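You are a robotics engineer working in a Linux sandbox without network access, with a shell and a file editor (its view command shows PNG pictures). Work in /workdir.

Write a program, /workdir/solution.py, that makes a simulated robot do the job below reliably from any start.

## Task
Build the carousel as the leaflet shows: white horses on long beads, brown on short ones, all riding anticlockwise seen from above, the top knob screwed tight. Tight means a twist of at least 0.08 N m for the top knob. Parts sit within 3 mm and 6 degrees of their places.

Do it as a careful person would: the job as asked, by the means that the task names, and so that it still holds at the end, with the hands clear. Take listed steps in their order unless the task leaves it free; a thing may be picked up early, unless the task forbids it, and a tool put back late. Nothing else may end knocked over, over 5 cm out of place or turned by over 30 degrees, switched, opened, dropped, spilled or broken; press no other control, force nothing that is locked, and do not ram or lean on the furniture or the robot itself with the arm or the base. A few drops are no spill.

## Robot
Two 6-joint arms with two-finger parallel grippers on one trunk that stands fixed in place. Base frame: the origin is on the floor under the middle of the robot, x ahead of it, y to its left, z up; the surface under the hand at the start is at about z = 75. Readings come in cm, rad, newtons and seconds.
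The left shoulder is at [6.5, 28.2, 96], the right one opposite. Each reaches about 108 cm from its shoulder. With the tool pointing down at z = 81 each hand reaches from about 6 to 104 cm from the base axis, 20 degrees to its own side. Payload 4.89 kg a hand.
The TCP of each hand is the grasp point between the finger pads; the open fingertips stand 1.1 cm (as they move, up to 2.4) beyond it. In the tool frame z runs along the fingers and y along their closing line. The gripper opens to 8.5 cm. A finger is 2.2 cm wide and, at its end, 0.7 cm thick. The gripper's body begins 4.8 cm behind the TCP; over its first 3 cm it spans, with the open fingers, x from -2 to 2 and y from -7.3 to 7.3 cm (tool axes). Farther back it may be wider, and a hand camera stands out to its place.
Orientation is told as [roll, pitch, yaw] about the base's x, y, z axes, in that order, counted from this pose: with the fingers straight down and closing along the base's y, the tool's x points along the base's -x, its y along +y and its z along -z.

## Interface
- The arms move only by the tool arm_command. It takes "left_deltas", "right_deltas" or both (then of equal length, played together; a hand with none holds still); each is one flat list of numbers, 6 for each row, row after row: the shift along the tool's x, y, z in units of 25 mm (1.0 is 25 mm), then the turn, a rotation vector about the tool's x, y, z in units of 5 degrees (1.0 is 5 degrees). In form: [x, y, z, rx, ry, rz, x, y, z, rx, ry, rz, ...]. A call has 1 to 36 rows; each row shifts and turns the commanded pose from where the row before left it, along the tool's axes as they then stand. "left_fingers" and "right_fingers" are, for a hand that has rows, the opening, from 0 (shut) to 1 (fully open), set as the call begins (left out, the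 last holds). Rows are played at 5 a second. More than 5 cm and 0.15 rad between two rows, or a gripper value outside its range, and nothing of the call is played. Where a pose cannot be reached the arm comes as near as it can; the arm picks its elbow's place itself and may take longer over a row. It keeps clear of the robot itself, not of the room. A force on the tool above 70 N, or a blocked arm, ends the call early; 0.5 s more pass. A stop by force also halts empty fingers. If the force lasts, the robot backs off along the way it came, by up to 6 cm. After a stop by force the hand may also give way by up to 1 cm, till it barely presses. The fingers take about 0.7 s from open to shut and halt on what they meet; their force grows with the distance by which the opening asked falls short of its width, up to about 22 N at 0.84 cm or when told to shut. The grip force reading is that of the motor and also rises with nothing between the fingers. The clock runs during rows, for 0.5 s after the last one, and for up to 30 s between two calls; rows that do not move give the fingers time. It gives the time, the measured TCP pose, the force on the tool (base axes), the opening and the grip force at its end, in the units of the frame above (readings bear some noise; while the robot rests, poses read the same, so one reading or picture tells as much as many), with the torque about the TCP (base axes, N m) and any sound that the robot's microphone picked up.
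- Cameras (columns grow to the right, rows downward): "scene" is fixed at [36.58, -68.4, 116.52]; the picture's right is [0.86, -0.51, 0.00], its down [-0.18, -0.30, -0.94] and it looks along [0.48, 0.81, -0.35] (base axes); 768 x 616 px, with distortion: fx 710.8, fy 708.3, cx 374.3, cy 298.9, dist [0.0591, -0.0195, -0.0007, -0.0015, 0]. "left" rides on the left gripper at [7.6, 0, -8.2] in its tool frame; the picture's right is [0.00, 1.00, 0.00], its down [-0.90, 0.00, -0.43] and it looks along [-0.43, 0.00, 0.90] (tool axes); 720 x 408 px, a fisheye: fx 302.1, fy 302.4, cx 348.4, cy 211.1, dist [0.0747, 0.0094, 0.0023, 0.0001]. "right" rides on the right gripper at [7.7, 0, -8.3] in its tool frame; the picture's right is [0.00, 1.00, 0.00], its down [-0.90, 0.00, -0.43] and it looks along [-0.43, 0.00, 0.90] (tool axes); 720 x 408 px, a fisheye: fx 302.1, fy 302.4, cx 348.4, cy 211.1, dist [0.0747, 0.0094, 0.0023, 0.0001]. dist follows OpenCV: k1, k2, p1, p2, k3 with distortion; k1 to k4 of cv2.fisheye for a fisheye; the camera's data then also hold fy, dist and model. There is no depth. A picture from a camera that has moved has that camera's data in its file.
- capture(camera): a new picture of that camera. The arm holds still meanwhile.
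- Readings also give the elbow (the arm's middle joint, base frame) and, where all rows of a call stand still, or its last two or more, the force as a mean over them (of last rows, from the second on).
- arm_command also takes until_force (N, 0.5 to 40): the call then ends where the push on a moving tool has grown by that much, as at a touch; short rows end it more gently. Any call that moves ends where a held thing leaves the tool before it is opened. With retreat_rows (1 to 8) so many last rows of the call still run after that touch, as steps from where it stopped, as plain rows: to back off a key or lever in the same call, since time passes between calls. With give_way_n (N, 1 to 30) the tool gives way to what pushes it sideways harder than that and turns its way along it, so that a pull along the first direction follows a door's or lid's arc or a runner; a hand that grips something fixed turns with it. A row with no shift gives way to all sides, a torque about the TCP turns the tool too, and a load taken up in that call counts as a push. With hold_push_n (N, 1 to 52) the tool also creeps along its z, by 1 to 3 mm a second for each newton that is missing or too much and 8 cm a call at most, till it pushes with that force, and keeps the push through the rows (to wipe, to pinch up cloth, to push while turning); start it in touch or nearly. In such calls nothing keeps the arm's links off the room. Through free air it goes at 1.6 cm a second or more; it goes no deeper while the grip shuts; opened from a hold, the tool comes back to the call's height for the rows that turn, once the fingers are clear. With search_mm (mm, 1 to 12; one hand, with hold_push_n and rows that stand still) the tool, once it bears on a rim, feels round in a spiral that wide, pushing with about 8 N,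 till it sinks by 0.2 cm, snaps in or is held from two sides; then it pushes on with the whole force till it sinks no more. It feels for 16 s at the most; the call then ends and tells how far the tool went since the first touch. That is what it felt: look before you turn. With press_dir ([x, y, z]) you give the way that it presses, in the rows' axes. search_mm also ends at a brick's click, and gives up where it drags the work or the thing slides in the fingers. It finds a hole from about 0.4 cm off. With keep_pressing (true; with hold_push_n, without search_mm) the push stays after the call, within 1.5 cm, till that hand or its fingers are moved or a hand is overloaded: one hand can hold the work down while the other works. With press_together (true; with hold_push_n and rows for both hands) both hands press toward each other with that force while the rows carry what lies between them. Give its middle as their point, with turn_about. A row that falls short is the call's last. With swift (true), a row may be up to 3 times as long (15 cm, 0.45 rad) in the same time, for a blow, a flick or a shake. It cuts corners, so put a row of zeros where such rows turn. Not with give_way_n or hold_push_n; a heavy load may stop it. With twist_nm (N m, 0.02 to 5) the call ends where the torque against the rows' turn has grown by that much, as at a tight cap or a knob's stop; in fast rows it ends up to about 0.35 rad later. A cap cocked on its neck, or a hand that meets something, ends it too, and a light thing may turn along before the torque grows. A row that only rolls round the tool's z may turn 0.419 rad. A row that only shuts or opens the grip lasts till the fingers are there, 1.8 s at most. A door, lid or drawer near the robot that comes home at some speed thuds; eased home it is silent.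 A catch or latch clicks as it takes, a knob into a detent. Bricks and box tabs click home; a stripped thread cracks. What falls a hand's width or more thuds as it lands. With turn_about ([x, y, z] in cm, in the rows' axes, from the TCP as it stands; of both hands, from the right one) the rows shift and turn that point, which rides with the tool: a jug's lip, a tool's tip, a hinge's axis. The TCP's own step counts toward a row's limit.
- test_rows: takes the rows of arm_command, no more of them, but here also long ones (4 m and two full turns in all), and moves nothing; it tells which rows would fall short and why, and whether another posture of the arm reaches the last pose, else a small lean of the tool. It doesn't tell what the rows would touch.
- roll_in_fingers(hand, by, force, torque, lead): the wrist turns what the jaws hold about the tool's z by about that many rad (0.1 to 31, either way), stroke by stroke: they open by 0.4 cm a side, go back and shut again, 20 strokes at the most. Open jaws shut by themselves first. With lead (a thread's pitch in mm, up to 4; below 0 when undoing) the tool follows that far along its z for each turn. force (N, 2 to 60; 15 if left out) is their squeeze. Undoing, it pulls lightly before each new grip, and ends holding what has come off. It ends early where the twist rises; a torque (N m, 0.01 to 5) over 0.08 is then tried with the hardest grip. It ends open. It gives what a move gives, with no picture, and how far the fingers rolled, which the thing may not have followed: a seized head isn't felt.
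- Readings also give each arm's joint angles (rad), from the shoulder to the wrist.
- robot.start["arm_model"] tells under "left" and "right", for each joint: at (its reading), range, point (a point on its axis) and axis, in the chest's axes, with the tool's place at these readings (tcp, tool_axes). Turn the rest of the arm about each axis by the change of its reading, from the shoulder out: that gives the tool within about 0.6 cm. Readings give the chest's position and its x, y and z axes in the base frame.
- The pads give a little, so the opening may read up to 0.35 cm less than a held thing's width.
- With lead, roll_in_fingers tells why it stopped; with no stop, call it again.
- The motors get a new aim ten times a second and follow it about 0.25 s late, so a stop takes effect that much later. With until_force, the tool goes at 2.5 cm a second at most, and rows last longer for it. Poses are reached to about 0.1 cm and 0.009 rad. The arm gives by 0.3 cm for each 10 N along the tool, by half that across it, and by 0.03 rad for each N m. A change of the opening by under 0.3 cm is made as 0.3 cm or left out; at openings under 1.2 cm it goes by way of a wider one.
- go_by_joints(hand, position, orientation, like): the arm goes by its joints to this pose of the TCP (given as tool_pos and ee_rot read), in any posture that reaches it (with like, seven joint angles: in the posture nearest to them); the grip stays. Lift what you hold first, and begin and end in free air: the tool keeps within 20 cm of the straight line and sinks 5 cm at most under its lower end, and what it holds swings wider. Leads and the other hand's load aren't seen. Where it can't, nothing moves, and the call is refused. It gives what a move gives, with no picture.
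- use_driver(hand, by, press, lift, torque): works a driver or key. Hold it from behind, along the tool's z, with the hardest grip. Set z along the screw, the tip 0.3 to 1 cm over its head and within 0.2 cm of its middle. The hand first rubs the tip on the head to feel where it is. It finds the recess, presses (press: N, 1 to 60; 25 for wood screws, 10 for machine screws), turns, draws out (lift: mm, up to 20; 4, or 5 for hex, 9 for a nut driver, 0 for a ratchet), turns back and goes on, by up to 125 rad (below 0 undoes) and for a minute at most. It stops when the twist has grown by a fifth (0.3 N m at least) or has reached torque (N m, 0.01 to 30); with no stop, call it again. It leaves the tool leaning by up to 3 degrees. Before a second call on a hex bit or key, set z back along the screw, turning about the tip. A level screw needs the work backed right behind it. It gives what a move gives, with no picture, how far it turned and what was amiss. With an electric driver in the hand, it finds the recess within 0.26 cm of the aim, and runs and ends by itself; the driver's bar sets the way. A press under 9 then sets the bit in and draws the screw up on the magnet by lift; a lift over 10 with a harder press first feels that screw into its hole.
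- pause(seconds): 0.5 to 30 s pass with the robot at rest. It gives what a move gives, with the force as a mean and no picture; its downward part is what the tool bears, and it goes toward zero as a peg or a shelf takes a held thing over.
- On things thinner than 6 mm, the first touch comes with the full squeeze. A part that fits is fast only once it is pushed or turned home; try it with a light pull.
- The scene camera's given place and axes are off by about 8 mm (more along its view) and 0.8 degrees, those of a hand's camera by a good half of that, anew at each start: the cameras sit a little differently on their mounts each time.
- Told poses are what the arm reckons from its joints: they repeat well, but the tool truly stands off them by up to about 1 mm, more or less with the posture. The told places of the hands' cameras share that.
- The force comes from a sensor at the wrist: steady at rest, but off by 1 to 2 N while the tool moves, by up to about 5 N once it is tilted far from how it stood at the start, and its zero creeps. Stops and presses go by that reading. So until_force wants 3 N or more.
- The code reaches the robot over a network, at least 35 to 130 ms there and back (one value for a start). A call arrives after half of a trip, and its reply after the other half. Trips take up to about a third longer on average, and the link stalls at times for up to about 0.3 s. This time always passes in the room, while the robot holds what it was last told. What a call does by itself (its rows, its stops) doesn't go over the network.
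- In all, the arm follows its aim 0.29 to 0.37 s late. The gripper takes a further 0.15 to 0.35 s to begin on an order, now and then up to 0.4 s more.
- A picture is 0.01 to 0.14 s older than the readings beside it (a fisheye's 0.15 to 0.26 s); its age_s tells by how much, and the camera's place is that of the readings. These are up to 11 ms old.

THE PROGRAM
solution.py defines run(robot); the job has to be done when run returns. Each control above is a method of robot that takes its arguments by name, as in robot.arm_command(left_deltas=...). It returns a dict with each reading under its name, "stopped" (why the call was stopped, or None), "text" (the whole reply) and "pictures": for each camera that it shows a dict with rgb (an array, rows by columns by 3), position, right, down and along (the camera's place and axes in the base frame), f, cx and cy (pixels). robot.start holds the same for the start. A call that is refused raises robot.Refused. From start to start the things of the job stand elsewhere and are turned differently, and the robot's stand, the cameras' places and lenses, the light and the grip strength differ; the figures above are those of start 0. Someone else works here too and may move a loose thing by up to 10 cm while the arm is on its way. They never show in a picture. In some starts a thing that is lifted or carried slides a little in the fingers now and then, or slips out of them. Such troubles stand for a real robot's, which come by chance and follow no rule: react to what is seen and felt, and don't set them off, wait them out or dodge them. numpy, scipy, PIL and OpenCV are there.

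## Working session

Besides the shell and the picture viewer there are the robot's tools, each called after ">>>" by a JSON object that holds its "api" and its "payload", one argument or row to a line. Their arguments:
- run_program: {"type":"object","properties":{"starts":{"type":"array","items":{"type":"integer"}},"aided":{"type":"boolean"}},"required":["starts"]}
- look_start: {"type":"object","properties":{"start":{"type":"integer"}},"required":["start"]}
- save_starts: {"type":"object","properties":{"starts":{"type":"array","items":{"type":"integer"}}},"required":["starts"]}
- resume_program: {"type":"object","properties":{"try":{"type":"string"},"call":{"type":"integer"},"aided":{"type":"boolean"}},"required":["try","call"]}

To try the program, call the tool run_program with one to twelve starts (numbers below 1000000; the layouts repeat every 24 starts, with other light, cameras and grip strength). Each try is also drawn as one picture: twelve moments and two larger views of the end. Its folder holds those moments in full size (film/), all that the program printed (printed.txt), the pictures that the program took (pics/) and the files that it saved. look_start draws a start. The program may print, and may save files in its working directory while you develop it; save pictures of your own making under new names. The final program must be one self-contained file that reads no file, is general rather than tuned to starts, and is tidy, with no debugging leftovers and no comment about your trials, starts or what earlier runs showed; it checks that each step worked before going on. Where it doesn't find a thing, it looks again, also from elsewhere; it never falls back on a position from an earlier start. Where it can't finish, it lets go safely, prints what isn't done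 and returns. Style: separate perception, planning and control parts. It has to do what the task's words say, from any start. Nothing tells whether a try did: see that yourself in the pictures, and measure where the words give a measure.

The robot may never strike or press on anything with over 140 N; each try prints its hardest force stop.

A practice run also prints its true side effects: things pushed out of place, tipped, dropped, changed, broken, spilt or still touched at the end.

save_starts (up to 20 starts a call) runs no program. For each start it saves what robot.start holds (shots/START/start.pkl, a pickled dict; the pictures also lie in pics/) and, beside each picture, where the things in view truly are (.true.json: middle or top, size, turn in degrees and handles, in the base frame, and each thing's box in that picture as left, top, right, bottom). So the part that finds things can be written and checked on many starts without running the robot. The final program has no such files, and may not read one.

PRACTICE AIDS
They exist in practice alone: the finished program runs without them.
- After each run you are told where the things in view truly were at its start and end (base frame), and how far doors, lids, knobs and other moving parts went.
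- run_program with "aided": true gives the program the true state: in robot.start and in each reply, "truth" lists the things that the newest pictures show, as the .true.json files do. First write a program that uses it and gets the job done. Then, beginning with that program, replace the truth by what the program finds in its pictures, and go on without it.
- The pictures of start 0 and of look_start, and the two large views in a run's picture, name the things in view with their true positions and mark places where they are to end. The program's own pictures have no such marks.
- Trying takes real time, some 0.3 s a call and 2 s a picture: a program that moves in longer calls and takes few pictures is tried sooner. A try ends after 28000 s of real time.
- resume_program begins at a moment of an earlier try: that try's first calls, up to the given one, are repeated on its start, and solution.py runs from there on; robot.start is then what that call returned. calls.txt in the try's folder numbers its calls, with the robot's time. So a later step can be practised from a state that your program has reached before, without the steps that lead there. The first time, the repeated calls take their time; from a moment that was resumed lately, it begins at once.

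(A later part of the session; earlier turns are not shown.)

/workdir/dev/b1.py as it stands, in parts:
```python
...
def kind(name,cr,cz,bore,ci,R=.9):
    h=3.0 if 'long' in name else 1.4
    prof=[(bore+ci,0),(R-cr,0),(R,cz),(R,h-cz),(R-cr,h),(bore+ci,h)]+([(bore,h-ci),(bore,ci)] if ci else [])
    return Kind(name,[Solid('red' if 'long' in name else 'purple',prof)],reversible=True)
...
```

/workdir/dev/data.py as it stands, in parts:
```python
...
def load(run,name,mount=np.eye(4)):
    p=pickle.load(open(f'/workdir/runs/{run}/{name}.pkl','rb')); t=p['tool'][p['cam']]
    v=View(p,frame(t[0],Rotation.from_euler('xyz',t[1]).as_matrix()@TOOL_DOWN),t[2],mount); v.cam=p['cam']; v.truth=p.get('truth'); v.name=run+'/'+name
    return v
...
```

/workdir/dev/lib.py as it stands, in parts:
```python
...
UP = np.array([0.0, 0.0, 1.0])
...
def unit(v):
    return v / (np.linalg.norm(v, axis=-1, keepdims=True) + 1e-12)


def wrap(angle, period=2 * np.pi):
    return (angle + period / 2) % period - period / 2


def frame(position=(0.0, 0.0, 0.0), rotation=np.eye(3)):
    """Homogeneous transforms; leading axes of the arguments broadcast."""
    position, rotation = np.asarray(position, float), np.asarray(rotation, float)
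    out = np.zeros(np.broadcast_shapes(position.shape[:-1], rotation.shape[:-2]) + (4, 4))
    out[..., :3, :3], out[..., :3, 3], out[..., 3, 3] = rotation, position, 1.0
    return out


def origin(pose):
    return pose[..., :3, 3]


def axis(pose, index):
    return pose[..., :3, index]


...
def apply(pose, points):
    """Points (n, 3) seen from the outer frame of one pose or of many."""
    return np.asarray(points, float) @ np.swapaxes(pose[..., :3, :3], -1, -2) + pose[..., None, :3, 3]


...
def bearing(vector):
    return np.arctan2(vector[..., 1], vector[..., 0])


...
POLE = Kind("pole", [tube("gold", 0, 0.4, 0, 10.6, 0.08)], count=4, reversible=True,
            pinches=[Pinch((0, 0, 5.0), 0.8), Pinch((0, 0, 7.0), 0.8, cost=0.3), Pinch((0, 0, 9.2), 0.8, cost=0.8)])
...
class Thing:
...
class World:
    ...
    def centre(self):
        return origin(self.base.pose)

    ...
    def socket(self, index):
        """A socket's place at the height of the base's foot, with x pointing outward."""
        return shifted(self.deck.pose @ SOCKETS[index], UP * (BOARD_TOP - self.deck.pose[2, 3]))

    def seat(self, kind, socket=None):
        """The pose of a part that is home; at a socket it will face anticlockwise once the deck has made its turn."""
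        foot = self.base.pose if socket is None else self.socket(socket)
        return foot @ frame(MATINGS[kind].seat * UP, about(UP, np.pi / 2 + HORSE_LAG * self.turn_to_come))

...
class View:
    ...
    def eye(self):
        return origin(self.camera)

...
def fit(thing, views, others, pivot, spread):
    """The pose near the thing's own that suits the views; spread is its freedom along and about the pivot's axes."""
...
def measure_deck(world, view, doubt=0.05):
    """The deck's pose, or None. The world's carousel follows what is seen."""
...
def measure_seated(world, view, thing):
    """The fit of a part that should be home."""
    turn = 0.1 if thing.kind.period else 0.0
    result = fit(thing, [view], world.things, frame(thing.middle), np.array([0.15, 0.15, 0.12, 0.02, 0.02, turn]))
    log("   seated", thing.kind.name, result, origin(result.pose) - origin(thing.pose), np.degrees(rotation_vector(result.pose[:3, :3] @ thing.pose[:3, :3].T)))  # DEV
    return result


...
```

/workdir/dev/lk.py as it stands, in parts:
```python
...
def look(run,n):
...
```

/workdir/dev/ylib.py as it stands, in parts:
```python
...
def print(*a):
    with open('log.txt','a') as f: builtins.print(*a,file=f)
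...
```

```bash
cd /workdir; ls runs/015_start49; awk '/FETCH knob/{f=1} f' runs/015_start49/log.txt | cut -c1-200 | head -70
```

```text
calls.txt
film
film.png
log.txt
looks
pics
printed.txt
solution.py
state_0034.pkl
state_0083.pkl
state_0110.pkl
state_0135.pkl
state_0266.pkl
state_0401.pkl
state_0425.pkl
state_0577.pkl
state_0601.pkl
state_0626.pkl
state_0759.pkl
FETCH knob [ 64.81 -29.68  77.29] right (79, -30) w 2.8 open 4.3 cost 0.8 [0.22 1.14 4.35]
      .603 r t 1230.0 n 39 [ 65.19 -27.8   83.27] e [ 0.   -0.07  0.14] F [ 1.3 -0.6 -0.5] -0.07 w 4.41 right_fin  
   LOOK 93 call 605 cpu 73 knob [64.9, -29.8, 77.3] y-10 t90 z75.7; bead [81.1, -4.2, 81.8] y-81 t0 z80.3; pole [81.1, -4.2, 84.2] y-177 t0 z78.9
   examine knob [sup 0.77 n 84] [ 0.13 -0.11 -0.02]
      .606 r t 1232.2 n 1 [ 65.31 -27.84  83.15] e [-0.   -0.    0.05] F [ 0.5 -0.8 -0.9] -0.01 w 4.41   
      .607 r t 1235.0 n 10 [ 65.15 -29.07  78.78] e [ 0.06 -0.09  0.02] F [ 1.  -0.8 -0.6] -0.04 w 4.41 until_for  
      .608 r t 1235.9 n 1 [ 65.08 -28.94  78.78] e [ 0.04 -0.03  0.04] F [ 1.  -0.9 -0.9] -0.04 w 4.41   
      .609 r t 1237.9 n 1 [ 65.08 -28.94  78.77] e [ 0.03 -0.02  0.02] F [ 1.3 -1.1 -0.7] -0.06 w 2.75 right_fin  
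      .610 r t 1239.3 n 3 [ 65.08 -28.9   81.35] e [0.03 0.02 0.  ] F [ 1.3 -0.5 -1.3] -0.08 w 2.75   
LINE UP knob None (39, 60) cost 0.5 open 4.2 [-1.75 -1.42  3.9 ] 8
      .611 r t 1245.1 n 25 [79.8  -4.78 97.8 ] e [ 0.03  0.01 -0.06] F [-0.9  2.5 -1.9] -0.38 w 2.75   
   LOOK 94 call 613 cpu 73 knob [81.0, -3.9, 96.9] y-131 t0 z95.0; canopy [84.9, -0.5, 90.9] y-68 t0 z88.7; horse [81.2, -4.2, 84.6] y-44 t0 z81.8
   held knob [sup 0.78 n 70] [-0.02 -0.05  0.01] [ 0.63  0.6  -0.  ]
   spindle [sup 0.71 n 122] [84.91 -0.49 94.19]
      .614 r t 1247.9 n 3 [83.73 -1.52 97.47] e [ 0.04 -0.02 -0.06] F [-0.6  2.6 -1.4] -0.37 w 2.75   
      .615 r t 1248.8 n 1 [83.72 -1.52 97.22] e [ 0.03 -0.02  0.04] F [-0.6  2.8 -1.8] -0.37 w 2.75   
      .616 r t 1249.8 n 1 [83.72 -1.52 97.18] e [ 0.06 -0.02  0.05] F [-0.3  2.7 -2. ] -0.34 w 2.75   
      .617 r t 1251.7 n 6 [83.72 -1.46 96.54] e [0.05 0.04 0.1 ] F [0.  4.2 0.9] -0.48 w 2.75 until_for  
   peck [0. 0. 0.] depth 0.38 [ 0.04  0.05 -0.38]
      .618 r t 1252.7 n 1 [83.74 -1.45 96.89] e [0.05 0.05 0.06] F [-0.9  3.5 -1.9] -0.48 w 2.75 until_for  
      .619 r t 1253.6 n 1 [83.71 -1.58 96.79] e [ 0.06 -0.03  0.01] F [-0.6  2.8 -2.2] -0.38 w 2.75   
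      .620 r t 1254.6 n 1 [83.64 -1.44 96.76] e [ 0.01  0.03 -0.07] F [-0.2  2.5 -1. ] -0.37 w 2.75   
      .621 r t 1255.5 n 1 [83.7  -1.57 96.88] e [ 0.02 -0.04 -0.01] F [-0.3  3.  -1.9] -0.35 w 2.75   
      .622 r t 1257.5 n 6 [83.68 -1.51 96.55] e [-0.01 -0.01  0.22] F [-0.9  2.8  2.2] -0.36 w 2.75 until_for  
   home [-0.01 -0.01  0.02]
      .623 r t 1259.5 n 1 [83.68 -1.52 96.55] e [-0.01 -0.02  0.18] F [-0.9  2.6 -1.8] -0.37 w 4.16 right_fin  
      .624 r t 1261.0 n 4 [ 81.85  -2.99 100.18] e [-0.09 -0.06 -0.11] F [-0.5  3.6 -2. ] -0.46 w 4.16   
   LOOK 95 call 626 cpu 73 knob [84.9, -0.6, 95.7] y-131 t0 z93.8; canopy [84.8, -0.6, 90.9] y-69 t0 z88.7; column [84.9, -0.5, 85.7] y-174 t0 z81.5
   seated knob [sup 0.79 n 76] [ 0.02  0.04 -0.11] [-0.15  0.44 -0.  ]
WORLD call 626 [84.91 -0.49 75.9 ] 
      .627 r t 1270.0 n 34 [ 84.9   -0.43 100.57] e [-0.01  0.06 -0.13] F [-0.6  2.3  0.8] -0.1 w 4.16 right_fin  
   LOOK 96 call 629 cpu 73 knob [84.9, -0.6, 95.7] y-131 t0 z93.8; canopy [84.8, -0.6, 90.9] y-69 t0 z88.7; column [84.9, -0.5, 85.7] y-174 t0 z81.5
   spindle [sup 0.81 n 138] [84.81 -0.5  94.23]
      .630 r t 1273.7 n 8 [84.86 -0.48 96.72] e [0.05 0.02 0.02] F [-0.4  2.4  0.5] -0.08 w 4.16 until_for  
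      .631 r t 1274.7 n 1 [84.86 -0.48 96.73] e [0.04 0.02 0.02] F [-0.6  2.3  0.5] -0.09 w 4.16 right_fin  
      .632 r t 1275.8 n 2 [84.86 -0.48 96.73] e [0.05 0.02 0.03] F [-0.5  2.3  0.5] -0.09 w 4.16   
      .633 r t 1277.8 n 1 [84.88 -0.49 96.71] e [0.06 0.01 0.01] F [-1.2  1.8  1.1] -0.12 w 2.75 right_fin  
      .634 r t 1280.2 n 8 [84.86 -0.49 96.71] e [0.04 0.02 0.  ] F [1.1 2.  2.2] -0.16 w 2.75 hold_push,press_dir,twist_nm  
      .635 r t 1282.6 n 8 [84.87 -0.48 96.7 ] e [ 0.01  0.05 -0.01] F [1.3 1.3 2.5] -0.02 w 2.75 hold_push,press_dir,twist_nm  
      .636 r t 1285.0 n 8 [84.85 -0.52 96.68] e [-0.02  0.01 -0.02] F [1.8 1.8 1.8] 0.04 w 2.75 hold_push,press_dir,twist_nm  
   stroke height 96.67 press 2.5 [-0.16, -0.02, 0.04] False
      .637 r t 1286.3 n 1 [84.78 -0.58 96.54] e [-0.07 -0.06 -0.14] F [ 0.1 -0.1 -1. ] 0.02 w 4.33 right_fin  
      .638 r t 1290.7 n 18 [84.69 -0.54 96.62] e [-0.12 -0.04 -0.05] F [0.  2.8 0. ] -0.05 w 4.33   
      .639 r t 1291.7 n 1 [84.88 -0.51 96.58] e [ 0.04 -0.02 -0.1 ] F [-1.   2.1 -0.3] -0.11 w 4.33   
      .640 r t 1293.7 n 1 [84.88 -0.5  96.56] e [ 0.03 -0.   -0.11] F [-0.6  2.  -0.1] -0.1 w 2.75 right_fin  
      .641 r t 1296.0 n 8 [84.86 -0.53 96.56] e [ 0.01 -0.   -0.09] F [0.7 2.1 2.3] -0.16 w 2.75 hold_push,press_dir,twist_nm  
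      .642 r t 1298.4 n 8 [84.9  -0.53 96.54] e [ 0.07  0.03 -0.02] F [0.4 1.2 2.7] -0.05 w 2.75 hold_push,press_dir,twist_nm  
      .643 r t 1301.1 n 8 [84.82 -0.58 96.55] e [-0.04  0.    0.01] F [1.5 1.6 0. ] 0.05 w 2.75 hold_push,press_dir,twist_nm  
   stroke height 96.66 press 1.7 [-0.16, -0.05, 0.05] False
      .644 r t 1302.5 n 1 [84.81 -0.61 96.48] e [-0.01 -0.03 -0.07] F [-0.4  0.5 -0.4] 0.03 w 4.33 right_fin  
      .645 r t 1306.8 n 18 [84.83 -0.51 96.63] e [ 0.02 -0.01 -0.03] F [-0.9  2.3 -0.1] -0.11 w 4.33   
      .646 r t 1308.8 n 1 [84.86 -0.52 96.63] e [ 0.04 -0.01 -0.01] F [0.  1.9 0.1] -0.13 w 2.75 right_fin  
      .647 r t 1311.2 n 8 [84.82 -0.52 96.64] e [0. 0. 0.] F [1.  0.4 2.8] -0.09 w 2.75 hold_push,press_dir,twist_nm  
      .648 r t 1313.5 n 8 [84.84 -0.54 96.62] e [ 0.03 -0.02 -0.02] F [2.  2.  2.2] -0.02 w 2.75 hold_push,press_dir,twist_nm  
      .649 r t 1315.9 n 8 [84.84 -0.54 96.6 ] e [ 0.03  0.01 -0.02] F [ 2.6 -1.3  2.9] 0.05 w 2.75 hold_push,press_dir,twist_nm  
   stroke height 96.63 press 1.9 [-0.09, -0.02, 0.05] False
      .650 r t 1317.2 n 1 [84.8  -0.52 96.5 ] e [-0.04  0.02 -0.1 ] F [-0.3  0.5  0.3] 0.05 w 4.33 right_fin  
      .651 r t 1321.6 n 18 [84.73 -0.5  96.57] e [-0.08  0.   -0.06] F [-1.   2.1  0.4] -0.12 w 4.33   
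      .652 r t 1323.8 n 1 [84.78 -0.46 96.56] e [ 0.03  0.04 -0.03] F [0.8 1.4 0.7] -0.08 w 2.75 right_fin  
      .653 r t 1326.1 n 8 [84.8  -0.48 96.56] e [ 0.02 -0.02 -0.02] F [1.  1.2 2.7] -0.13 w 2.75 hold_push,press_dir,twist_nm  
      .654 r t 1328.5 n 8 [84.82 -0.49 96.54] e [ 0.   -0.01 -0.02] F [1.2 0.7 2.5] -0.02 w 2.75 hold_push,press_dir,twist_nm  
      .655 r t 1330.8 n 8 [84.81 -0.52 96.53] e [-0.02 -0.02 -0.01] F [ 2.  -1.5  3. ] 0.04 w 2.75 hold_push,press_dir,twist_nm  
   stroke height 96.60 press 2.4 [-0.13, -0.02, 0.04] False
      .656 r t 1332.2 n 1 [84.76 -0.51 96.47] e [-0.05  0.01 -0.06] F [-0.5 -1.  -1.2] 0.1 w 4.33 right_fin  
      .657 r t 1336.5 n 18 [84.73 -0.45 96.59] e [-0.08  0.05 -0.01] F [-0.8  2.8  0.1] -0.11 w 4.33   
      .658 r t 1338.1 n 1 [84.77 -0.48 96.58] e [ 0.02 -0.01 -0.01] F [0.8 2.4 1.4] -0.09 w 2.73 right_fin  
      .659 r t 1340.4 n 8 [84.77 -0.46 96.57] e [-0.02 -0.02 -0.02] F [0.  0.6 0.5] -0.13 w 2.73 hold_push,press_dir,twist_nm  
      .660 r t 1342.8 n 8 [84.8  -0.5  96.55] e [-0.01 -0.05 -0.02] F [1.1 0.7 3.2] -0.08 w 2.73 hold_push,press_dir,twist_nm  
      .661 r t 1345.1 n 8 [84.75 -0.51 96.54] e [-0.05 -0.01 -0.01] F [ 2.5 -0.2  2.4] 0.04 w 2.73 hold_push,press_dir,twist_nm  
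   stroke height 96.56 press 2.1 [-0.13, -0.08, 0.04] False
```

```bash
cd /workdir; for r in runs/013_start* runs/015_start68 runs/015_start70 runs/012_start*; do echo $r; python dev/h2.py $r 0 | grep " H" | cut -c1-125 | awk '{k=$0; sub(/^[0-9]+ +/,"",k); k=substr(k,1,72); if (k!=p) print; p=k}' | tail -9; done
```

```text
runs/013_start12
56   89 P-0+0/t1 b H-3  |P-0+0/t0 b      |P+0-1/t1 b H-1  |P+0-2/t3 b H-5   FETCH brown horse
57   89 P-0+0/t1 b H-3  |P-0+0/t0 b      |P+0-1/t1 b H-1  |P+0-2/t3 b H-5   LINE UP brown horse 3
58   89 P-0+0/t1 b H-3  |P+0+1/t0 b H+1  |P+0-1/t1 b H-1  |P+0-2/t3 b H-5   
59   89 P-0+0/t1 b H-3  |P+0+1/t0 b H+1  |P+0-1/t1 b H-1  |P+0-2/t3 b H-5   FETCH canopy [
60   89 P-0+0/t1 b H-3  |P-0+0/t0 b H+1  |P+0-1/t1 b H-1  |P+0-2/t3 b H-5   LINE UP canopy None (-3,
61   89 P-0+0/t1 b H-3  |P-0+0/t0 b H+1  |P+0-1/t1 b H-1  |P+0-2/t3 b H-5   
62   89 P-0+0/t1 b H-3  |P-0+0/t0 b H+1  |P+0-1/t1 b H-1  |P+0-2/t3 b H-5   FETCH knob [
63   89 P-0+0/t1 b H-3  |P-0+0/t0 b H+1  |P+0-1/t1 b H-1  |P+0-2/t3 b H-5   LINE UP knob None (33,
64   89 P+0-1/t1 b H-3  |P+0-1/t0 b H+1  |P+0-1/t1 b H-1  |P+0-2/t3 b H-5   
runs/013_start15
runs/013_start3
runs/013_start6
runs/015_start68
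101   20 P-1-3/t4 b H-2  |P+0-1/t1 b H-3  |P-0-0/t0 b      |P-0-2/t2 b H-1   FETCH brown horse
102   20 P-1-3/t4 b H-2  |P+0-1/t1 b H-3  |P-0-0/t0 b      |P-0-2/t2 b H-1   LINE UP brown horse 3
103   20 P-1-4/t3 b H-2  |P-1-1/t1 b H-3  |P-2-0/t4 b H-1  |P+1-2/t2 b H-1   
104   20 P-1-4/t3 b H-2  |P-1-1/t1 b H-3  |P-2-0/t4 b H-1  |P+1-2/t2 b H-1   FETCH canopy [
105   20 P-1-4/t3 b H-2  |P-1-1/t1 b H-3  |P-2-0/t4 b H-1  |P+1-2/t2 b H-1   LINE UP canopy None (39,
106   20 P-1-3/t3 b H-2  |P+0-1/t1 b H-3  |P-3-0/t4 b H-1  |P-0-2/t2 b H-1   
107   20 P-1-3/t3 b H-2  |P+0-1/t1 b H-3  |P-3-0/t4 b H-1  |P-0-2/t2 b H-1   FETCH knob [
108   20 P-1-3/t3 b H-2  |P+0-1/t1 b H-3  |P-3-0/t4 b H-1  |P-0-2/t2 b H-1   LINE UP knob None (40,
109   20 P-1-3/t4 b H-2  |P-1-1/t1 b H-3  |P-3-0/t4 b H-1  |P+1-2/t2 b H-1   
runs/015_start70
56  -92 P-1+0/t1 b H+7  |P+0+0/t0 b      |P+0+0/t0 b      |P-1+0/t1 b H+6   
58   -2 P-1+0/t2 b H+2  |P+0+0/t0 b      |P-0-0/t0 b      |P-1-2/t4 b H+4   FETCH white horse
59   -2 P-1+0/t2 b H+2  |P+0+0/t0 b      |P-0-0/t0 b      |P-1-2/t4 b H+4   LINE UP white horse 0
60   -2 P-2-0/t1 b H+2  |P-0+1/t0 b      |P+0+0/t1 b H+4  |P-1-2/t3 b H+4   
61   -2 P-2-0/t1 b H+2  |P-0+1/t0 b      |P+0+0/t1 b H+4  |P-1-2/t3 b H+4   DRAG 3 left (-60, 45)
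62  109 P-1-1/t1 b H-1  |P+0-0/t0 b      |P+1-1/t1 b H+0  |P-1-4/t4 b H+0   FETCH brown horse
64  109 P-1-1/t1 b H-1  |P-1-1/t1 b H+0  |P-0-1/t1 b H+0  |P-1-3/t4 b H-1   
66  109 P-1-1/t1 b H-1  |P-1-1/t1 b H+0  |P-0-1/t1 b H+0  |P-2-2/t4 b H-1   LINE UP canopy None (3,
67  109 P-1-1/t0 b H-1  |P-1-1/t1 b H+0  |P+1-1/t1 b H+0  |P-1-3/t3 b H-1   
runs/012_start25
runs/012_start31
runs/012_start35
runs/012_start38
runs/012_start42
runs/012_start43
runs/012_start44
runs/012_start46
```

```bash
cd /workdir; ls dev; cat dev/lk.py dev/ed.py; sed -n 574,580p runs/015_start49/calls.txt | cut -c1-200; ls runs/015_start68/*.pkl runs/015_start70/*.pkl runs/015_start55/*.pkl | tr '\n' ' '; cat src/35_fit.py
```

```text
aid.py
aid2.py
b1.py
c0.py
c1.py
c2.py
cal004.pkl
cal005.pkl
col1.pkl
col1.py
col2.py
crop.py
data.py
e1.py
e10.py
e2.py
e3.py
e4.py
e5.py
e5lib.py
e6.py
e7.py
e8.py
e9.py
early.py
ed.py
f1.py
f2.py
f3.py
f4.py
fake.py
fake2.py
h1.py
h2.py
k0.py
l1.py
l2.py
l3.py
lib.py
lk.py
m1.py
m2.py
meas.py
mont.py
o1.py
p1.py
p2.py
p3.py
p4.py
p5.py
p6.py
p7.py
sv.py
t1.py
t2.py
t3.py
w1.py
xlib.py
ylib.py
"""helpers to replay looks"""
import sys,os,pickle,time,glob; sys.path[:0]=['/workdir/dev','/workdir']
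import lib
from lib import *
exec(open('/workdir/dev/aid2.py').read().split('_run=run')[0])
lib.log=print
src=open('/workdir/dev/data.py').read(); exec(src[src.index('def overlay'):])
def look(run,n):
    d=pickle.load(open(f'/workdir/runs/{run}/looks/{n:03d}.pkl','rb')); d['rgb']=cv2.imdecode(d['rgb'],1)
    m=d['state']['mounts'][d['side']]
    v=View(d,d['tool'],d['width'],np.eye(4) if m is None else m); v.truth=d['truth']; v.S=d['state']; v.side=d['side']
    w=world_from(v.S) if 'board' in v.S else None
    v.load=None
    if w and v.side in v.S['loads']:
        i,p,ih,wd=v.S['loads'][v.side]; v.load=Load(w.things[i],Pinch(**p),ih,wd)
    return v,w
def full(v): return np.ascontiguousarray(v.rgb[:,:,::-1])
if __name__=='__main__':
    sheet([label(full(look(a.split(':')[0],int(a.split(':')[1]))[0]),a) for a in sys.argv[1:]],2)
def sub(f,a,b,n=1):
    p='/workdir/src/'+f; t=open(p).read(); assert t.count(a)>=1,(f,a); open(p,'w').write(t.replace(a,b) if n==0 else t.replace(a,b,n))
574 1170.7 s arm_command
575 1172.3 s arm_command
576 1173.4 s pause
577 1173.5 s capture
578 1177.8 s arm_command
579 1185.8 s arm_command
580 1187.7 s arm_command
runs/015_start55/state_0034.pkl runs/015_start55/state_0095.pkl runs/015_start55/state_0123.pkl runs/015_start55/state_0241.pkl runs/015_start55/state_0370.pkl runs/015_start55/state_0483.pkl runs/015_start55/state_0502.pkl runs/015_start55/state_0524.pkl runs/015_start55/state_0643.pkl runs/015_start68/state_0034.pkl runs/015_start68/state_0106.pkl runs/015_start68/state_0151.pkl runs/015_start68/state_0193.pkl runs/015_start68/state_0216.pkl runs/015_start68/state_0337.pkl runs/015_start68/state_0452.pkl runs/015_start68/state_0575.pkl runs/015_start68/state_0606.pkl runs/015_start68/state_0639.pkl runs/015_start68/state_0658.pkl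 runs/015_start68/state_0798.pkl runs/015_start70/state_0034.pkl runs/015_start70/state_0091.pkl runs/015_start70/state_0112.pkl runs/015_start70/state_0229.pkl runs/015_start70/state_0342.pkl runs/015_start70/state_0455.pkl runs/015_start70/state_0486.pkl runs/015_start70/state_0507.pkl runs/015_start70/state_0657.pkl # =============================================================================
# PERCEPTION: fitting a part's shape to the edges in pictures
# =============================================================================

def pierced(solids, pose, eye, points, near, far, depth):
    """Which rays from eye through points go deeper than depth into a solid, between near and far beyond the points."""
    points, eye = apply(inverse(pose), points), apply(inverse(pose), [eye])
    rays = unit(points - eye) + 1e-9
    hit = np.zeros(len(points), bool)
    for solid in solids:
        ends = np.sort([(solid.low - points) / rays, (solid.high - points) / rays], axis=0)
        first, last = np.maximum(ends[0].max(1), near), np.minimum(ends[1].min(1), far)
        rows = np.nonzero((first < last) & ~hit)[0]
        if len(rows):
            steps = np.linspace(first[rows], last[rows], 3 + min(int((last - first)[rows].max() / 0.12), 60), axis=1)
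            hit[rows] = (solid.distance(points[rows, None] + steps[..., None] * rays[rows, None]) < -depth).any(1)
    return hit


def unhidden(view, thing, points, others):
    """Which points of a thing are in the picture, with neither the hand nor another thing before them."""
    seen = view.in_frame(view.project(points)) & ~view.behind_fingers(points)
    for other in others:
        lines = np.array([thing.middle, other.middle]) - view.eye
        cones = np.arcsin(np.minimum(1.0, (thing.kind.radius, other.kind.radius) / np.linalg.norm(lines, axis=1)))
        if other is not thing and seen.any() and (angle_between(*lines) < cones.sum() or cones.max() > 1.5):
            reach = np.linalg.norm(points[seen] - view.eye, axis=1)
            seen[seen] = ~pierced(other.kind.solids, other.pose, view.eye, points[seen], -reach, -0.3, -0.03)
    return seen


@dataclass
class Trace:
    """Places on a part's edges as one view shows them, each with the nearby edges of the picture."""
    pixels: np.ndarray
    normals: np.ndarray
    outer: np.ndarray       # on the outline against another colour
    levers: np.ndarray      # pixels along the normal for each unit of the pose's six freedoms
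    offsets: np.ndarray     # of the picture's edges along the normal
    weights: np.ndarray


def visible_edges(view, thing, others):
    """Points, tangents and outward directions of the edges in view; their colours, and which are outlines."""
    eye = apply(inverse(thing.pose), [view.eye])[0]
    spacing = 3.5 * np.linalg.norm(eye - thing.kind.middle) / view.focal[0]
    parts = [solid.edges(eye, spacing) for solid in thing.kind.solids]
    colours = np.repeat([solid.colour for solid in thing.kind.solids], [len(part) for part in parts])
    edges = np.concatenate(parts)
    points, tangents, outward = apply(thing.pose, edges[:, 0]), *(unit(edges[:, i]) @ thing.pose[:3, :3].T for i in (1, 2))
    across = np.cross(tangents, unit(points - view.eye))
    seen = (np.linalg.norm(across, axis=1) > 0.3) & unhidden(view, thing, points, others)
    across = unit(across) * np.sign((across * outward).sum(1))[:, None]
    seen[seen] = ~pierced(thing.kind.solids, thing.pose, view.eye, points[seen], -99, -0.1, 0.035)
    outer = seen.copy()
    for colour in set(colours):
        alike, rows = [s for s in thing.kind.solids if s.colour == colour], np.nonzero(seen & (colours == colour))[0]
        beside = edges[rows, 0] + 0.2 * unit(edges[rows, 2])
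        seen[rows] = np.min([solid.distance(beside) for solid in alike], 0) > 0.16
        close, far = (pierced(alike, thing.pose, view.eye, points[rows] + gap * across[rows], -99, 99, 0.0)
                      for gap in (0.035, 0.7 * spacing))
        outer[rows] = ~far
        seen[rows] &= far | ~close
    return points[seen], across[seen], colours[seen], outer[seen]


def trace(view, thing, others, pivot, spread, wide):
    points, across, colours, outer = visible_edges(view, thing, others)
    if len(points) < 4:
        return None
    pixels = view.project(points)
    rates = (view.project(points[:, None] + 0.01 * np.eye(3)) - pixels[:, None]) / 0.01
    tangents = unit(np.einsum("ni,nij->nj", np.cross(across, points - view.eye), rates))
    normals = tangents[:, ::-1] * (1, -1)
    normals *= np.sign(np.einsum("ni,nij,nj->n", across, rates, normals))[:, None]
    pull = np.einsum("nij,nj->ni", rates, normals)
    levers = np.c_[pull @ pivot[:3, :3], np.cross(points - origin(pivot), pull) @ pivot[:3, :3]] * spread

    reach = int(np.clip(2.7 * np.linalg.norm(levers, axis=1).max() * wide, 3, 50)) + 3
    steps = np.arange(-reach, reach + 0.1, 0.5)
    spots = (pixels[:, None] + steps[:, None] * normals[:, None]).astype(np.float32)
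    slopes = np.stack([cv2.remap(image, spots, None, cv2.INTER_CUBIC) for image in view.slopes], -1)
    steep, askew = (((slopes * way[:, None, None]).sum(-1) ** 2).sum(-1) for way in (normals, tangents))
    slope = np.sqrt(steep)
    shade = np.zeros_like(slope)
    for colour in set(colours):
        shade[colours == colour] = cv2.remap(view.shade(colour), spots[colours == colour], None, cv2.INTER_LINEAR)
    inside = np.maximum(np.roll(shade, 3, 1), np.roll(shade, 6, 1))
    outside = np.minimum(np.roll(shade, -4, 1), np.roll(shade, -7, 1))
    fitting = np.where(outer[:, None], (0.12 + 0.88 * inside) * (1 - 0.6 * outside), 0.05 + 0.45 * np.maximum(inside, outside))
    before, after = np.roll(slope, 1, 1), np.roll(slope, -1, 1)
    peak = (slope > before) & (slope >= after) & (np.abs(steps) <= reach - 3)
    weights = peak * fitting * steep / (steep + 25) * np.clip(1.2 - 2 * askew / (steep + 1), 0, 1)
    offsets = steps + 0.25 * (after - before) / np.maximum(2 * slope - before - after, 1e-6)
    best = np.argsort(-weights, 1)[:, :6]
    return Trace(pixels, normals, outer, levers, np.take_along_axis(offsets, best, 1), np.take_along_axis(weights, best, 1))


def best_shift(traces, start, wide):
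    """The change of pose, in units of its spread, that lays the traces best on the picture's edges."""
    levers, offsets, weights = (np.concatenate([getattr(t, name) for t in traces]) for name in ("levers", "offsets", "weights"))
    worth = min(1.0, 80 / len(levers))

    def matches(shifts, blur, rows=slice(None)):
        return weights[rows] * np.exp(-0.5 * ((offsets[rows] - ((shifts - start) @ levers[rows].T)[..., None]) / blur) ** 2)

    def scores(shifts, blur, rows=slice(None)):
        return matches(shifts, blur, rows).max(2).mean(1) * len(levers) * worth - 0.5 * (shifts ** 2).sum(1)

    blur, shifts = 1.3, start[None]
    if wide:
        blur = max(1.3, 0.3 * np.median(np.linalg.norm(levers, axis=1)))
        trials = 1.2 * RANDOM.normal(size=(900, 6)) * np.abs(levers).any(0)
        shifts = np.vstack([start, trials[np.argsort(-scores(trials, blur, slice(None, None, len(levers) // 200 + 1)))[:12]]])
    for blur in np.geomspace(blur, 0.7, 10):
        shares = matches(shifts, blur)
        shares *= worth / blur ** 2 / (0.35 + shares.sum(2, keepdims=True))
        stiffness = np.einsum("sn,ni,nj->sij", shares.sum(2), levers, levers, optimize=True) + np.eye(6)
        pull = (shares * (offsets + (levers @ start)[:, None])).sum(2) @ levers
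        shifts = np.linalg.solve(stiffness, pull[..., None])[..., 0]
    return shifts[np.argmax(scores(shifts, 0.9))]


@dataclass
class Fit:
    pose: np.ndarray
    support: float = 0.0    # share of the part's visible edges that the pictures bear out
    seen: float = 0.0       # how much of its edges is in view

    def __str__(self):  # DEV
        return f"[sup {self.support:.2f} n {self.seen:.0f}]"  # DEV


def fit(thing, views, others, pivot, spread):
    """The pose near the thing's own that suits the views; spread is its freedom along and about the pivot's axes."""
    trial, shift = Thing(thing.kind, thing.pose), np.zeros(6)
    others = [other for other in others if other is not thing]
    for wide in (True, False, False):
        traces = [t for t in (trace(view, trial, others, pivot, spread, wide) for view in views) if t]
        if not traces:
            return Fit(thing.pose)
        last, shift = shift, best_shift(traces, shift, wide)
        trial.pose = pivot @ frame((shift * spread)[:3], rotation_of((shift * spread)[3:])) @ inverse(pivot) @ thing.pose
        if not wide and max(np.abs(t.levers @ (shift - last)).max() for t in traces) < 0.7:
            break
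    outer = np.concatenate([t.outer for t in traces])
    misses = np.concatenate([t.offsets - (t.levers @ (shift - last))[:, None] for t in traces])
    strengths = np.minimum(1.0, np.concatenate([t.weights for t in traces]) / np.where(outer, 0.5, 0.25)[:, None])
    hits, counts = (strengths * np.exp(-(misses / 1.3) ** 4)).max(1), np.where(outer, 1.0, 0.5)
    return Fit(trial.pose, hits @ counts / (counts.sum() + 2), counts.sum())
```

```bash
cd /workdir/dev; cat > q1.py <<'E'
from lk import *
lib.log=lambda *a:None
import glob
rows=[]
for run in sys.argv[1:]:
  for f in sorted(glob.glob(f'/workdir/runs/{run}/looks/*.pkl')):
    n=int(f[-7:-4]); d=pickle.load(open(f,'rb'))
    if not any(len(s)==3 for s in d['state'].get('stacks',[])) or any('canopy'==k and not l for k,p,l in d['state']['things']): continue
    v,w=look(run,n)
    if np.linalg.norm(v.eye[:2]-w.centre[:2])>22: continue
    if measure_deck(w,v) is None: continue
    D=[t for t in v.truth if 'deck' in t['name']][0]
    for k,s in enumerate(w.stacks):
        if len(s)<3: continue
        so=origin(w.socket(k))
        P=[t for t in v.truth if 'pole' in t['name'] and np.linalg.norm(np.array(t['centre'][:2])-so[:2])<1]
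        if not P: continue
        b=bearing(so-w.centre); y=np.radians(D['yaw']-45); y+=np.round((b-y)/(np.pi/2))*np.pi/2
        true=(np.array(P[0]['centre'][:2])-np.array(D['centre'][:2])-5.2*np.array([np.cos(y),np.sin(y)]))*9.9/4.6
        pole=Thing(POLE,w.seat(POLE,k)); others=[t for t in w.things if t is not s[0]]
        r=fit(pole,[v],others,frame(origin(pole.pose)+0.7*UP),np.array([0.04,0.04,0.02,0.035,0.035,0]))
        top=apply(r.pose,[POLE.height*UP])[0]; ray=top-v.eye
        h=measure_seated(w,v,s[2]); H=[t for t in v.truth if 'horse' in t['name'] and np.linalg.norm(np.array(t['centre'][:2])-so[:2])<1]
        he=np.degrees(wrap(bearing(axis(h.pose,0))-np.radians(H[0]['yaw']))) if H else 99
        print(run[4:],n,k,s[2].kind.name[:5],'d %.0f el %.0f'%(np.linalg.norm(ray),np.degrees(np.arcsin(-unit(ray)[2]))),r,'meas',np.round(10*(top-so)[:2]),'true',np.round(10*true),'t',P[0]['tilt'],'| horse',h,'%.0f'%he)
E
OMP_NUM_THREADS=1 python q1.py 015_start68 015_start70 2>&1 | cut -c1-150
```

```text
start68 80 2 white d 10 el 49 [sup 0.81 n 74] meas [-2. -2.] true [-0. -0.] t 1 | horse [sup 0.86 n 274] -1
start68 82 2 white d 20 el 41 [sup 0.91 n 44] meas [-2.  1.] true [-0. -0.] t 1 | horse [sup 0.75 n 26] 0
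start68 83 1 brown d 10 el 28 [sup 0.77 n 100] meas [-2.  2.] true [-0.  0.] t 0 | horse [sup 0.86 n 256] -0
start68 83 2 white d 15 el 18 [sup 0.79 n 60] meas [-2.  2.] true [ 2. -0.] t 1 | horse [sup 0.73 n 183] -0
start68 84 1 brown d 16 el 64 [sup 0.69 n 14] meas [ 0. -1.] true [-0.  0.] t 0 | horse [sup 0.70 n 76] -0
start68 84 2 white d 17 el 56 [sup 0.57 n 53] meas [ 0. -1.] true [ 2. -0.] t 1 | horse [sup 0.66 n 169] -0
start68 86 1 brown d 19 el 47 [sup 0.79 n 63] meas [-2.  5.] true [-2.  5.] t 4 | horse [sup 0.65 n 72] -1
start68 86 2 white d 22 el 38 [sup 0.82 n 18] meas [-1.  1.] true [-1.  0.] t 1 | horse [sup 0.64 n 88] 0
start68 87 0 white d 10 el 48 [sup 0.75 n 74] meas [-0.  4.] true [2. 3.] t 2 | horse [sup 0.81 n 262] -1
start68 87 1 brown d 15 el 31 [sup 0.58 n 76] meas [-2.  0.] true [-3.  5.] t 3 | horse [sup 0.71 n 164] -0
start68 87 2 white d 19 el 24 [sup 0.00 n 0] meas [0. 0.] true [-2. -1.] t 1 | horse [sup 0.59 n 86] 1
start68 93 0 white d 28 el 58 [sup 0.66 n 35] meas [1. 5.] true [2. 3.] t 2 | horse [sup 0.72 n 119] -0
start68 93 1 brown d 32 el 47 [sup 0.81 n 47] meas [-4.  7.] true [-3.  5.] t 3 | horse [sup 0.67 n 76] -0
start68 93 2 white d 33 el 46 [sup 0.82 n 39] meas [-2.  1.] true [-2. -1.] t 1 | horse [sup 0.64 n 72] 0
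start68 94 0 white d 22 el 87 [sup 0.71 n 12] meas [1. 3.] true [2. 3.] t 2 | horse [sup 0.83 n 92] 0
start68 94 1 brown d 23 el 74 [sup 0.18 n 12] meas [-0.  1.] true [-3.  5.] t 3 | horse [sup 0.61 n 100] -0
start68 94 2 white d 24 el 66 [sup 0.77 n 41] meas [-2.  0.] true [-2. -1.] t 1 | horse [sup 0.55 n 140] 0
start68 99 0 white d 26 el 61 [sup 0.79 n 42] meas [1. 4.] true [2. 3.] t 2 | horse [sup 0.57 n 99] -0
start68 99 1 brown d 23 el 78 [sup 0.26 n 12] meas [-3.  0.] true [-3.  5.] t 3 | horse [sup 0.68 n 72] -0
start68 99 2 white d 24 el 71 [sup 0.79 n 18] meas [-2. -1.] true [-2. -1.] t 1 | horse [sup 0.80 n 120] -0
start68 100 0 white d 16 el 64 [sup 0.00 n 0] meas [0. 0.] true [2. 3.] t 2 | horse [sup 0.62 n 62] -1
start68 100 1 brown d 17 el 56 [sup 0.74 n 58] meas [-3.  4.] true [-3.  5.] t 3 | horse [sup 0.68 n 131] -0
start68 100 2 white d 16 el 65 [sup 0.72 n 54] meas [-1.  0.] true [-2. -1.] t 1 | horse [sup 0.72 n 142] 0
start68 101 0 white d 12 el 9 [sup 0.00 n 0] meas [-0.  0.] true [-4.  2.] t 2 | horse [sup 0.80 n 154] -0
start68 101 1 brown d 20 el 6 [sup 0.00 n 0] meas [-0.  0.] true [-5. -4.] t 4 | horse [sup 0.00 n 0] 1
start68 101 2 white d 22 el 5 [sup 0.00 n 0] meas [-0.  0.] true [ 2. -0.] t 1 | horse [sup 0.87 n 26] 1
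start68 102 0 white d 20 el 45 [sup 0.79 n 54] meas [-4. -0.] true [-4.  2.] t 2 | horse [sup 0.55 n 105] -0
start68 102 1 brown d 23 el 37 [sup 0.00 n 0] meas [-0.  0.] true [-5. -4.] t 4 | horse [sup 0.66 n 74] 0
start68 102 2 white d 20 el 44 [sup 0.87 n 52] meas [ 1. -1.] true [ 2. -0.] t 1 | horse [sup 0.70 n 126] 0
start68 103 0 white d 14 el 23 [sup 0.82 n 66] meas [-2. -3.] true [-4.  0.] t 2 | horse [sup 0.67 n 196] 0
start68 103 1 brown d 18 el 18 [sup 0.00 n 0] meas [-0.  0.] true [-5. -7.] t 3 | horse [sup 0.69 n 93] 0
start68 103 2 white d 15 el 23 [sup 0.77 n 52] meas [ 4. -1.] true [ 2. -2.] t 1 | horse [sup 0.69 n 168] 0
start68 103 3 brown d 9 el 38 [sup 0.67 n 112] meas [ 5. -3.] true [ 5. -2.] t 4 | horse [sup 0.83 n 272] -0
start68 105 0 white d 23 el 72 [sup 0.00 n 0] meas [-0.  0.] true [-4.  0.] t 2 | horse [sup 0.00 n 0] 0
start68 105 1 brown d 26 el 57 [sup 0.65 n 49] meas [-3. -5.] true [-5. -7.] t 3 | horse [sup 0.68 n 82] 0
start68 105 2 white d 27 el 53 [sup 0.66 n 44] meas [ 1. -0.] true [ 2. -2.] t 1 | horse [sup 0.73 n 90] 0
start68 105 3 brown d 24 el 65 [sup 0.40 n 13] meas [ 2. -3.] true [ 5. -2.] t 4 | horse [sup 0.12 n 4] -5
start70 53 2 white d 10 el 52 [sup 0.70 n 76] meas [1. 3.] true [1. 5.] t 1 | horse [sup 0.82 n 270] -1
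start70 54 2 white d 17 el -17 [sup 0.00 n 0] meas [-0. -0.] true [1. 5.] t 1 | horse [sup 0.00 n 0] -1
start70 55 2 white d 20 el 46 [sup 0.83 n 50] meas [-1.  2.] true [1. 5.] t 1 | horse [sup 0.57 n 88] -0
start70 56 1 brown d 9 el 41 [sup 0.72 n 112] meas [ 2. -1.] true [ 1. -2.] t 1 | horse [sup 0.79 n 259] 0
start70 56 2 white d 14 el 26 [sup 0.76 n 64] meas [ 1. -0.] true [2. 1.] t 1 | horse [sup 0.66 n 194] 0
start70 57 1 brown d 16 el 66 [sup 0.00 n 0] meas [-0. -0.] true [ 1. -2.] t 1 | horse [sup 0.61 n 36] 1
start70 57 2 white d 18 el 52 [sup 0.67 n 52] meas [1. 2.] true [2. 1.] t 1 | horse [sup 0.69 n 130] 0
start70 59 1 brown d 19 el 48 [sup 0.77 n 62] meas [-4.  5.] true [-2.  5.] t 4 | horse [sup 0.59 n 91] -1
start70 59 2 white d 23 el 39 [sup 0.41 n 8] meas [-1.  0.] true [-1.  2.] t 2 | horse [sup 0.63 n 93] 0
start70 60 0 white d 11 el 53 [sup 0.66 n 78] meas [ 1. -1.] true [-1. -0.] t 1 | horse [sup 0.78 n 266] -1
start70 60 1 brown d 15 el 35 [sup 0.72 n 76] meas [-2.  3.] true [-2.  5.] t 3 | horse [sup 0.63 n 162] -0
start70 60 2 white d 19 el 27 [sup 0.00 n 0] meas [ 0. -0.] true [-3.  2.] t 1 | horse [sup 0.48 n 102] -0
start70 61 0 white d 16 el 66 [sup 0.00 n 0] meas [ 0. -0.] true [-1. -0.] t 1 | horse [sup 0.65 n 38] -1
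start70 61 1 brown d 18 el 52 [sup 0.71 n 64] meas [-2.  5.] true [-2.  5.] t 3 | horse [sup 0.57 n 112] 0
start70 61 2 white d 18 el 55 [sup 0.53 n 57] meas [-2. -5.] true [-3.  2.] t 1 | horse [sup 0.70 n 149] 0
start70 62 0 white d 14 el 11 [sup 0.84 n 35] meas [5. 1.] true [-3. -1.] t 1 | horse [sup 0.78 n 194] 0
start70 62 1 brown d 21 el 7 [sup 0.76 n 24] meas [ 3. -3.] true [-6. -7.] t 4 | horse [sup 0.78 n 69] -1
start70 62 2 white d 21 el 7 [sup 0.14 n 5] meas [ 0. -0.] true [ 0. -4.] t 1 | horse [sup 0.60 n 62] 1
start70 63 0 white d 19 el 47 [sup 0.76 n 51] meas [-2.  0.] true [-3. -1.] t 1 | horse [sup 0.59 n 144] 1
start70 63 1 brown d 23 el 39 [sup 0.00 n 0] meas [0. 0.] true [-6. -7.] t 4 | horse [sup 0.67 n 71] 0
start70 63 2 white d 20 el 47 [sup 0.84 n 52] meas [-1. -1.] true [ 0. -2.] t 1 | horse [sup 0.66 n 126] 0
start70 64 0 white d 14 el 27 [sup 0.84 n 65] meas [-1. -1.] true [-3.  2.] t 1 | horse [sup 0.69 n 192] 1
start70 64 1 brown d 18 el 21 [sup 0.00 n 0] meas [0. 0.] true [-6. -5.] t 4 | horse [sup 0.68 n 91] 1
start70 64 2 white d 14 el 27 [sup 0.75 n 60] meas [ 2. -1.] true [ 0. -2.] t 1 | horse [sup 0.74 n 170] 0
start70 64 3 brown d 9 el 45 [sup 0.70 n 114] meas [ 3. -1.] true [2. 0.] t 1 | horse [sup 0.79 n 274] -0
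start70 66 0 white d 24 el 68 [sup 0.50 n 14] meas [-3.  1.] true [-3.  2.] t 1 | horse [sup 0.70 n 40] -1
start70 66 1 brown d 27 el 55 [sup 0.49 n 52] meas [ 1. -7.] true [-6. -3.] t 4 | horse [sup 0.58 n 99] 1
start70 66 2 white d 26 el 57 [sup 0.56 n 40] meas [ 1. -2.] true [ 0. -2.] t 1 | horse [sup 0.58 n 118] 0
start70 66 3 brown d 23 el 73 [sup 0.00 n 0] meas [-0.  0.] true [2. 0.] t 1 | horse [sup 0.00 n 0] 0
```

```bash
cd /workdir/dev; cat ../src/10_geometry.py | sed -n 1,110p; cat early.py
```

```text
# =============================================================================
# GEOMETRY: frames, the kinematics of the arms and the shape of the gripper
# =============================================================================

RANDOM = np.random.default_rng(0)
UP = np.array([0.0, 0.0, 1.0])
SIDES = {"left": 1, "right": -1}
TOOL_DOWN = np.diag([-1.0, 1.0, -1.0])

SHOULDER = np.array([6.0, 42.0, 96.0])
UPPER_ARM, FOREARM, WRIST_SIDE, WRIST_LINK, TOOL_LENGTH = 42.5, 39.2, 13.4, 10.0, 24.2
JOINT_LOW = np.array([-2.9, -1.6, 0.3, -1.1, 0.35, -3.02])
JOINT_HIGH = np.array([2.9, 1.9, 2.7, 4.7, 2.8, 3.02])
FULL_OPENING, PAD_HALF = 8.5, 1.1


def unit(v):
    return v / (np.linalg.norm(v, axis=-1, keepdims=True) + 1e-12)


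def wrap(angle, period=2 * np.pi):
    return (angle + period / 2) % period - period / 2


def frame(position=(0.0, 0.0, 0.0), rotation=np.eye(3)):
    """Homogeneous transforms; leading axes of the arguments broadcast."""
    position, rotation = np.asarray(position, float), np.asarray(rotation, float)
    out = np.zeros(np.broadcast_shapes(position.shape[:-1], rotation.shape[:-2]) + (4, 4))
    out[..., :3, :3], out[..., :3, 3], out[..., 3, 3] = rotation, position, 1.0
    return out


def origin(pose):
    return pose[..., :3, 3]


def axis(pose, index):
    return pose[..., :3, index]


def inverse(pose):
    back = np.swapaxes(pose[..., :3, :3], -1, -2)
    return frame(-(back @ pose[..., :3, 3:])[..., 0], back)


def apply(pose, points):
    """Points (n, 3) seen from the outer frame of one pose or of many."""
    return np.asarray(points, float) @ np.swapaxes(pose[..., :3, :3], -1, -2) + pose[..., None, :3, 3]


def shifted(pose, offset):
    return frame(origin(pose) + offset, pose[..., :3, :3])


def rotation_of(vector):
    vector = np.array(vector, float)
    return Rotation.from_rotvec(vector.reshape(-1, 3)).as_matrix().reshape(vector.shape + (3,))


def rotation_vector(rotation):
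    return Rotation.from_matrix(rotation.reshape(-1, 3, 3)).as_rotvec().reshape(rotation.shape[:-1])


def about(direction, angle):
    return rotation_of(np.multiply.outer(angle, np.asarray(direction, float)))


def turned(pose, centre, rotation):
    """The pose after a rotation, given in base axes, about a point."""
    return frame(centre - rotation @ centre, rotation) @ pose


def swing_between(a, b):
    """The least rotation that takes direction a to direction b."""
    normal = np.cross(a, b)
    return rotation_of(unit(normal) * np.arctan2(np.linalg.norm(normal), a @ b))


def bearing(vector):
    return np.arctan2(vector[..., 1], vector[..., 0])


def angle_between(a, b):
    return np.arccos(np.clip((unit(a) * unit(b)).sum(-1), -1.0, 1.0))


def tool_rotation(azimuth, tilt):
    """Fingers closing level, camera toward the azimuth; a positive tilt points the fingers that way."""
    return about(UP, azimuth) @ about((0, -1, 0), tilt) @ about(UP, np.pi) @ TOOL_DOWN


def arm_plane(side, first_joint):
    heading = -SIDES[side] * first_joint
    cos, sin, zero = np.cos(heading), np.sin(heading), np.zeros_like(heading)
    return np.stack([cos, sin, zero], -1), np.stack([-sin, cos, zero], -1) * SIDES[side]


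def joints_for(side, tool):
    """Joint angles (elbow up) for tool poses, and how far they stay inside their ranges."""
    sign = SIDES[side]
    along = axis(tool, 2)
    wrist = origin(tool) - TOOL_LENGTH * along - SHOULDER * (1, sign, 1)
    offset = np.arcsin(np.minimum(1.0, WRIST_SIDE / np.linalg.norm(wrist[..., :2], axis=-1)))
    q1 = -sign * bearing(wrist) - offset
    ahead, outward = arm_plane(side, q1)
    pitch = np.arctan2(-(along * ahead).sum(-1), -along[..., 2])
    reach = (wrist * ahead).sum(-1) - WRIST_LINK * np.cos(pitch)
    height = wrist[..., 2] + WRIST_LINK * np.sin(pitch)
    bend = (reach ** 2 + height ** 2 - UPPER_ARM ** 2 - FOREARM ** 2) / (2 * UPPER_ARM * FOREARM)
    q3 = np.arccos(np.clip(bend, -1.0, 1.0))
_steps=Builder.steps
Builder.steps=lambda s:[("finding the parts", s.survey),("clearing",s.clear_the_way)]
```

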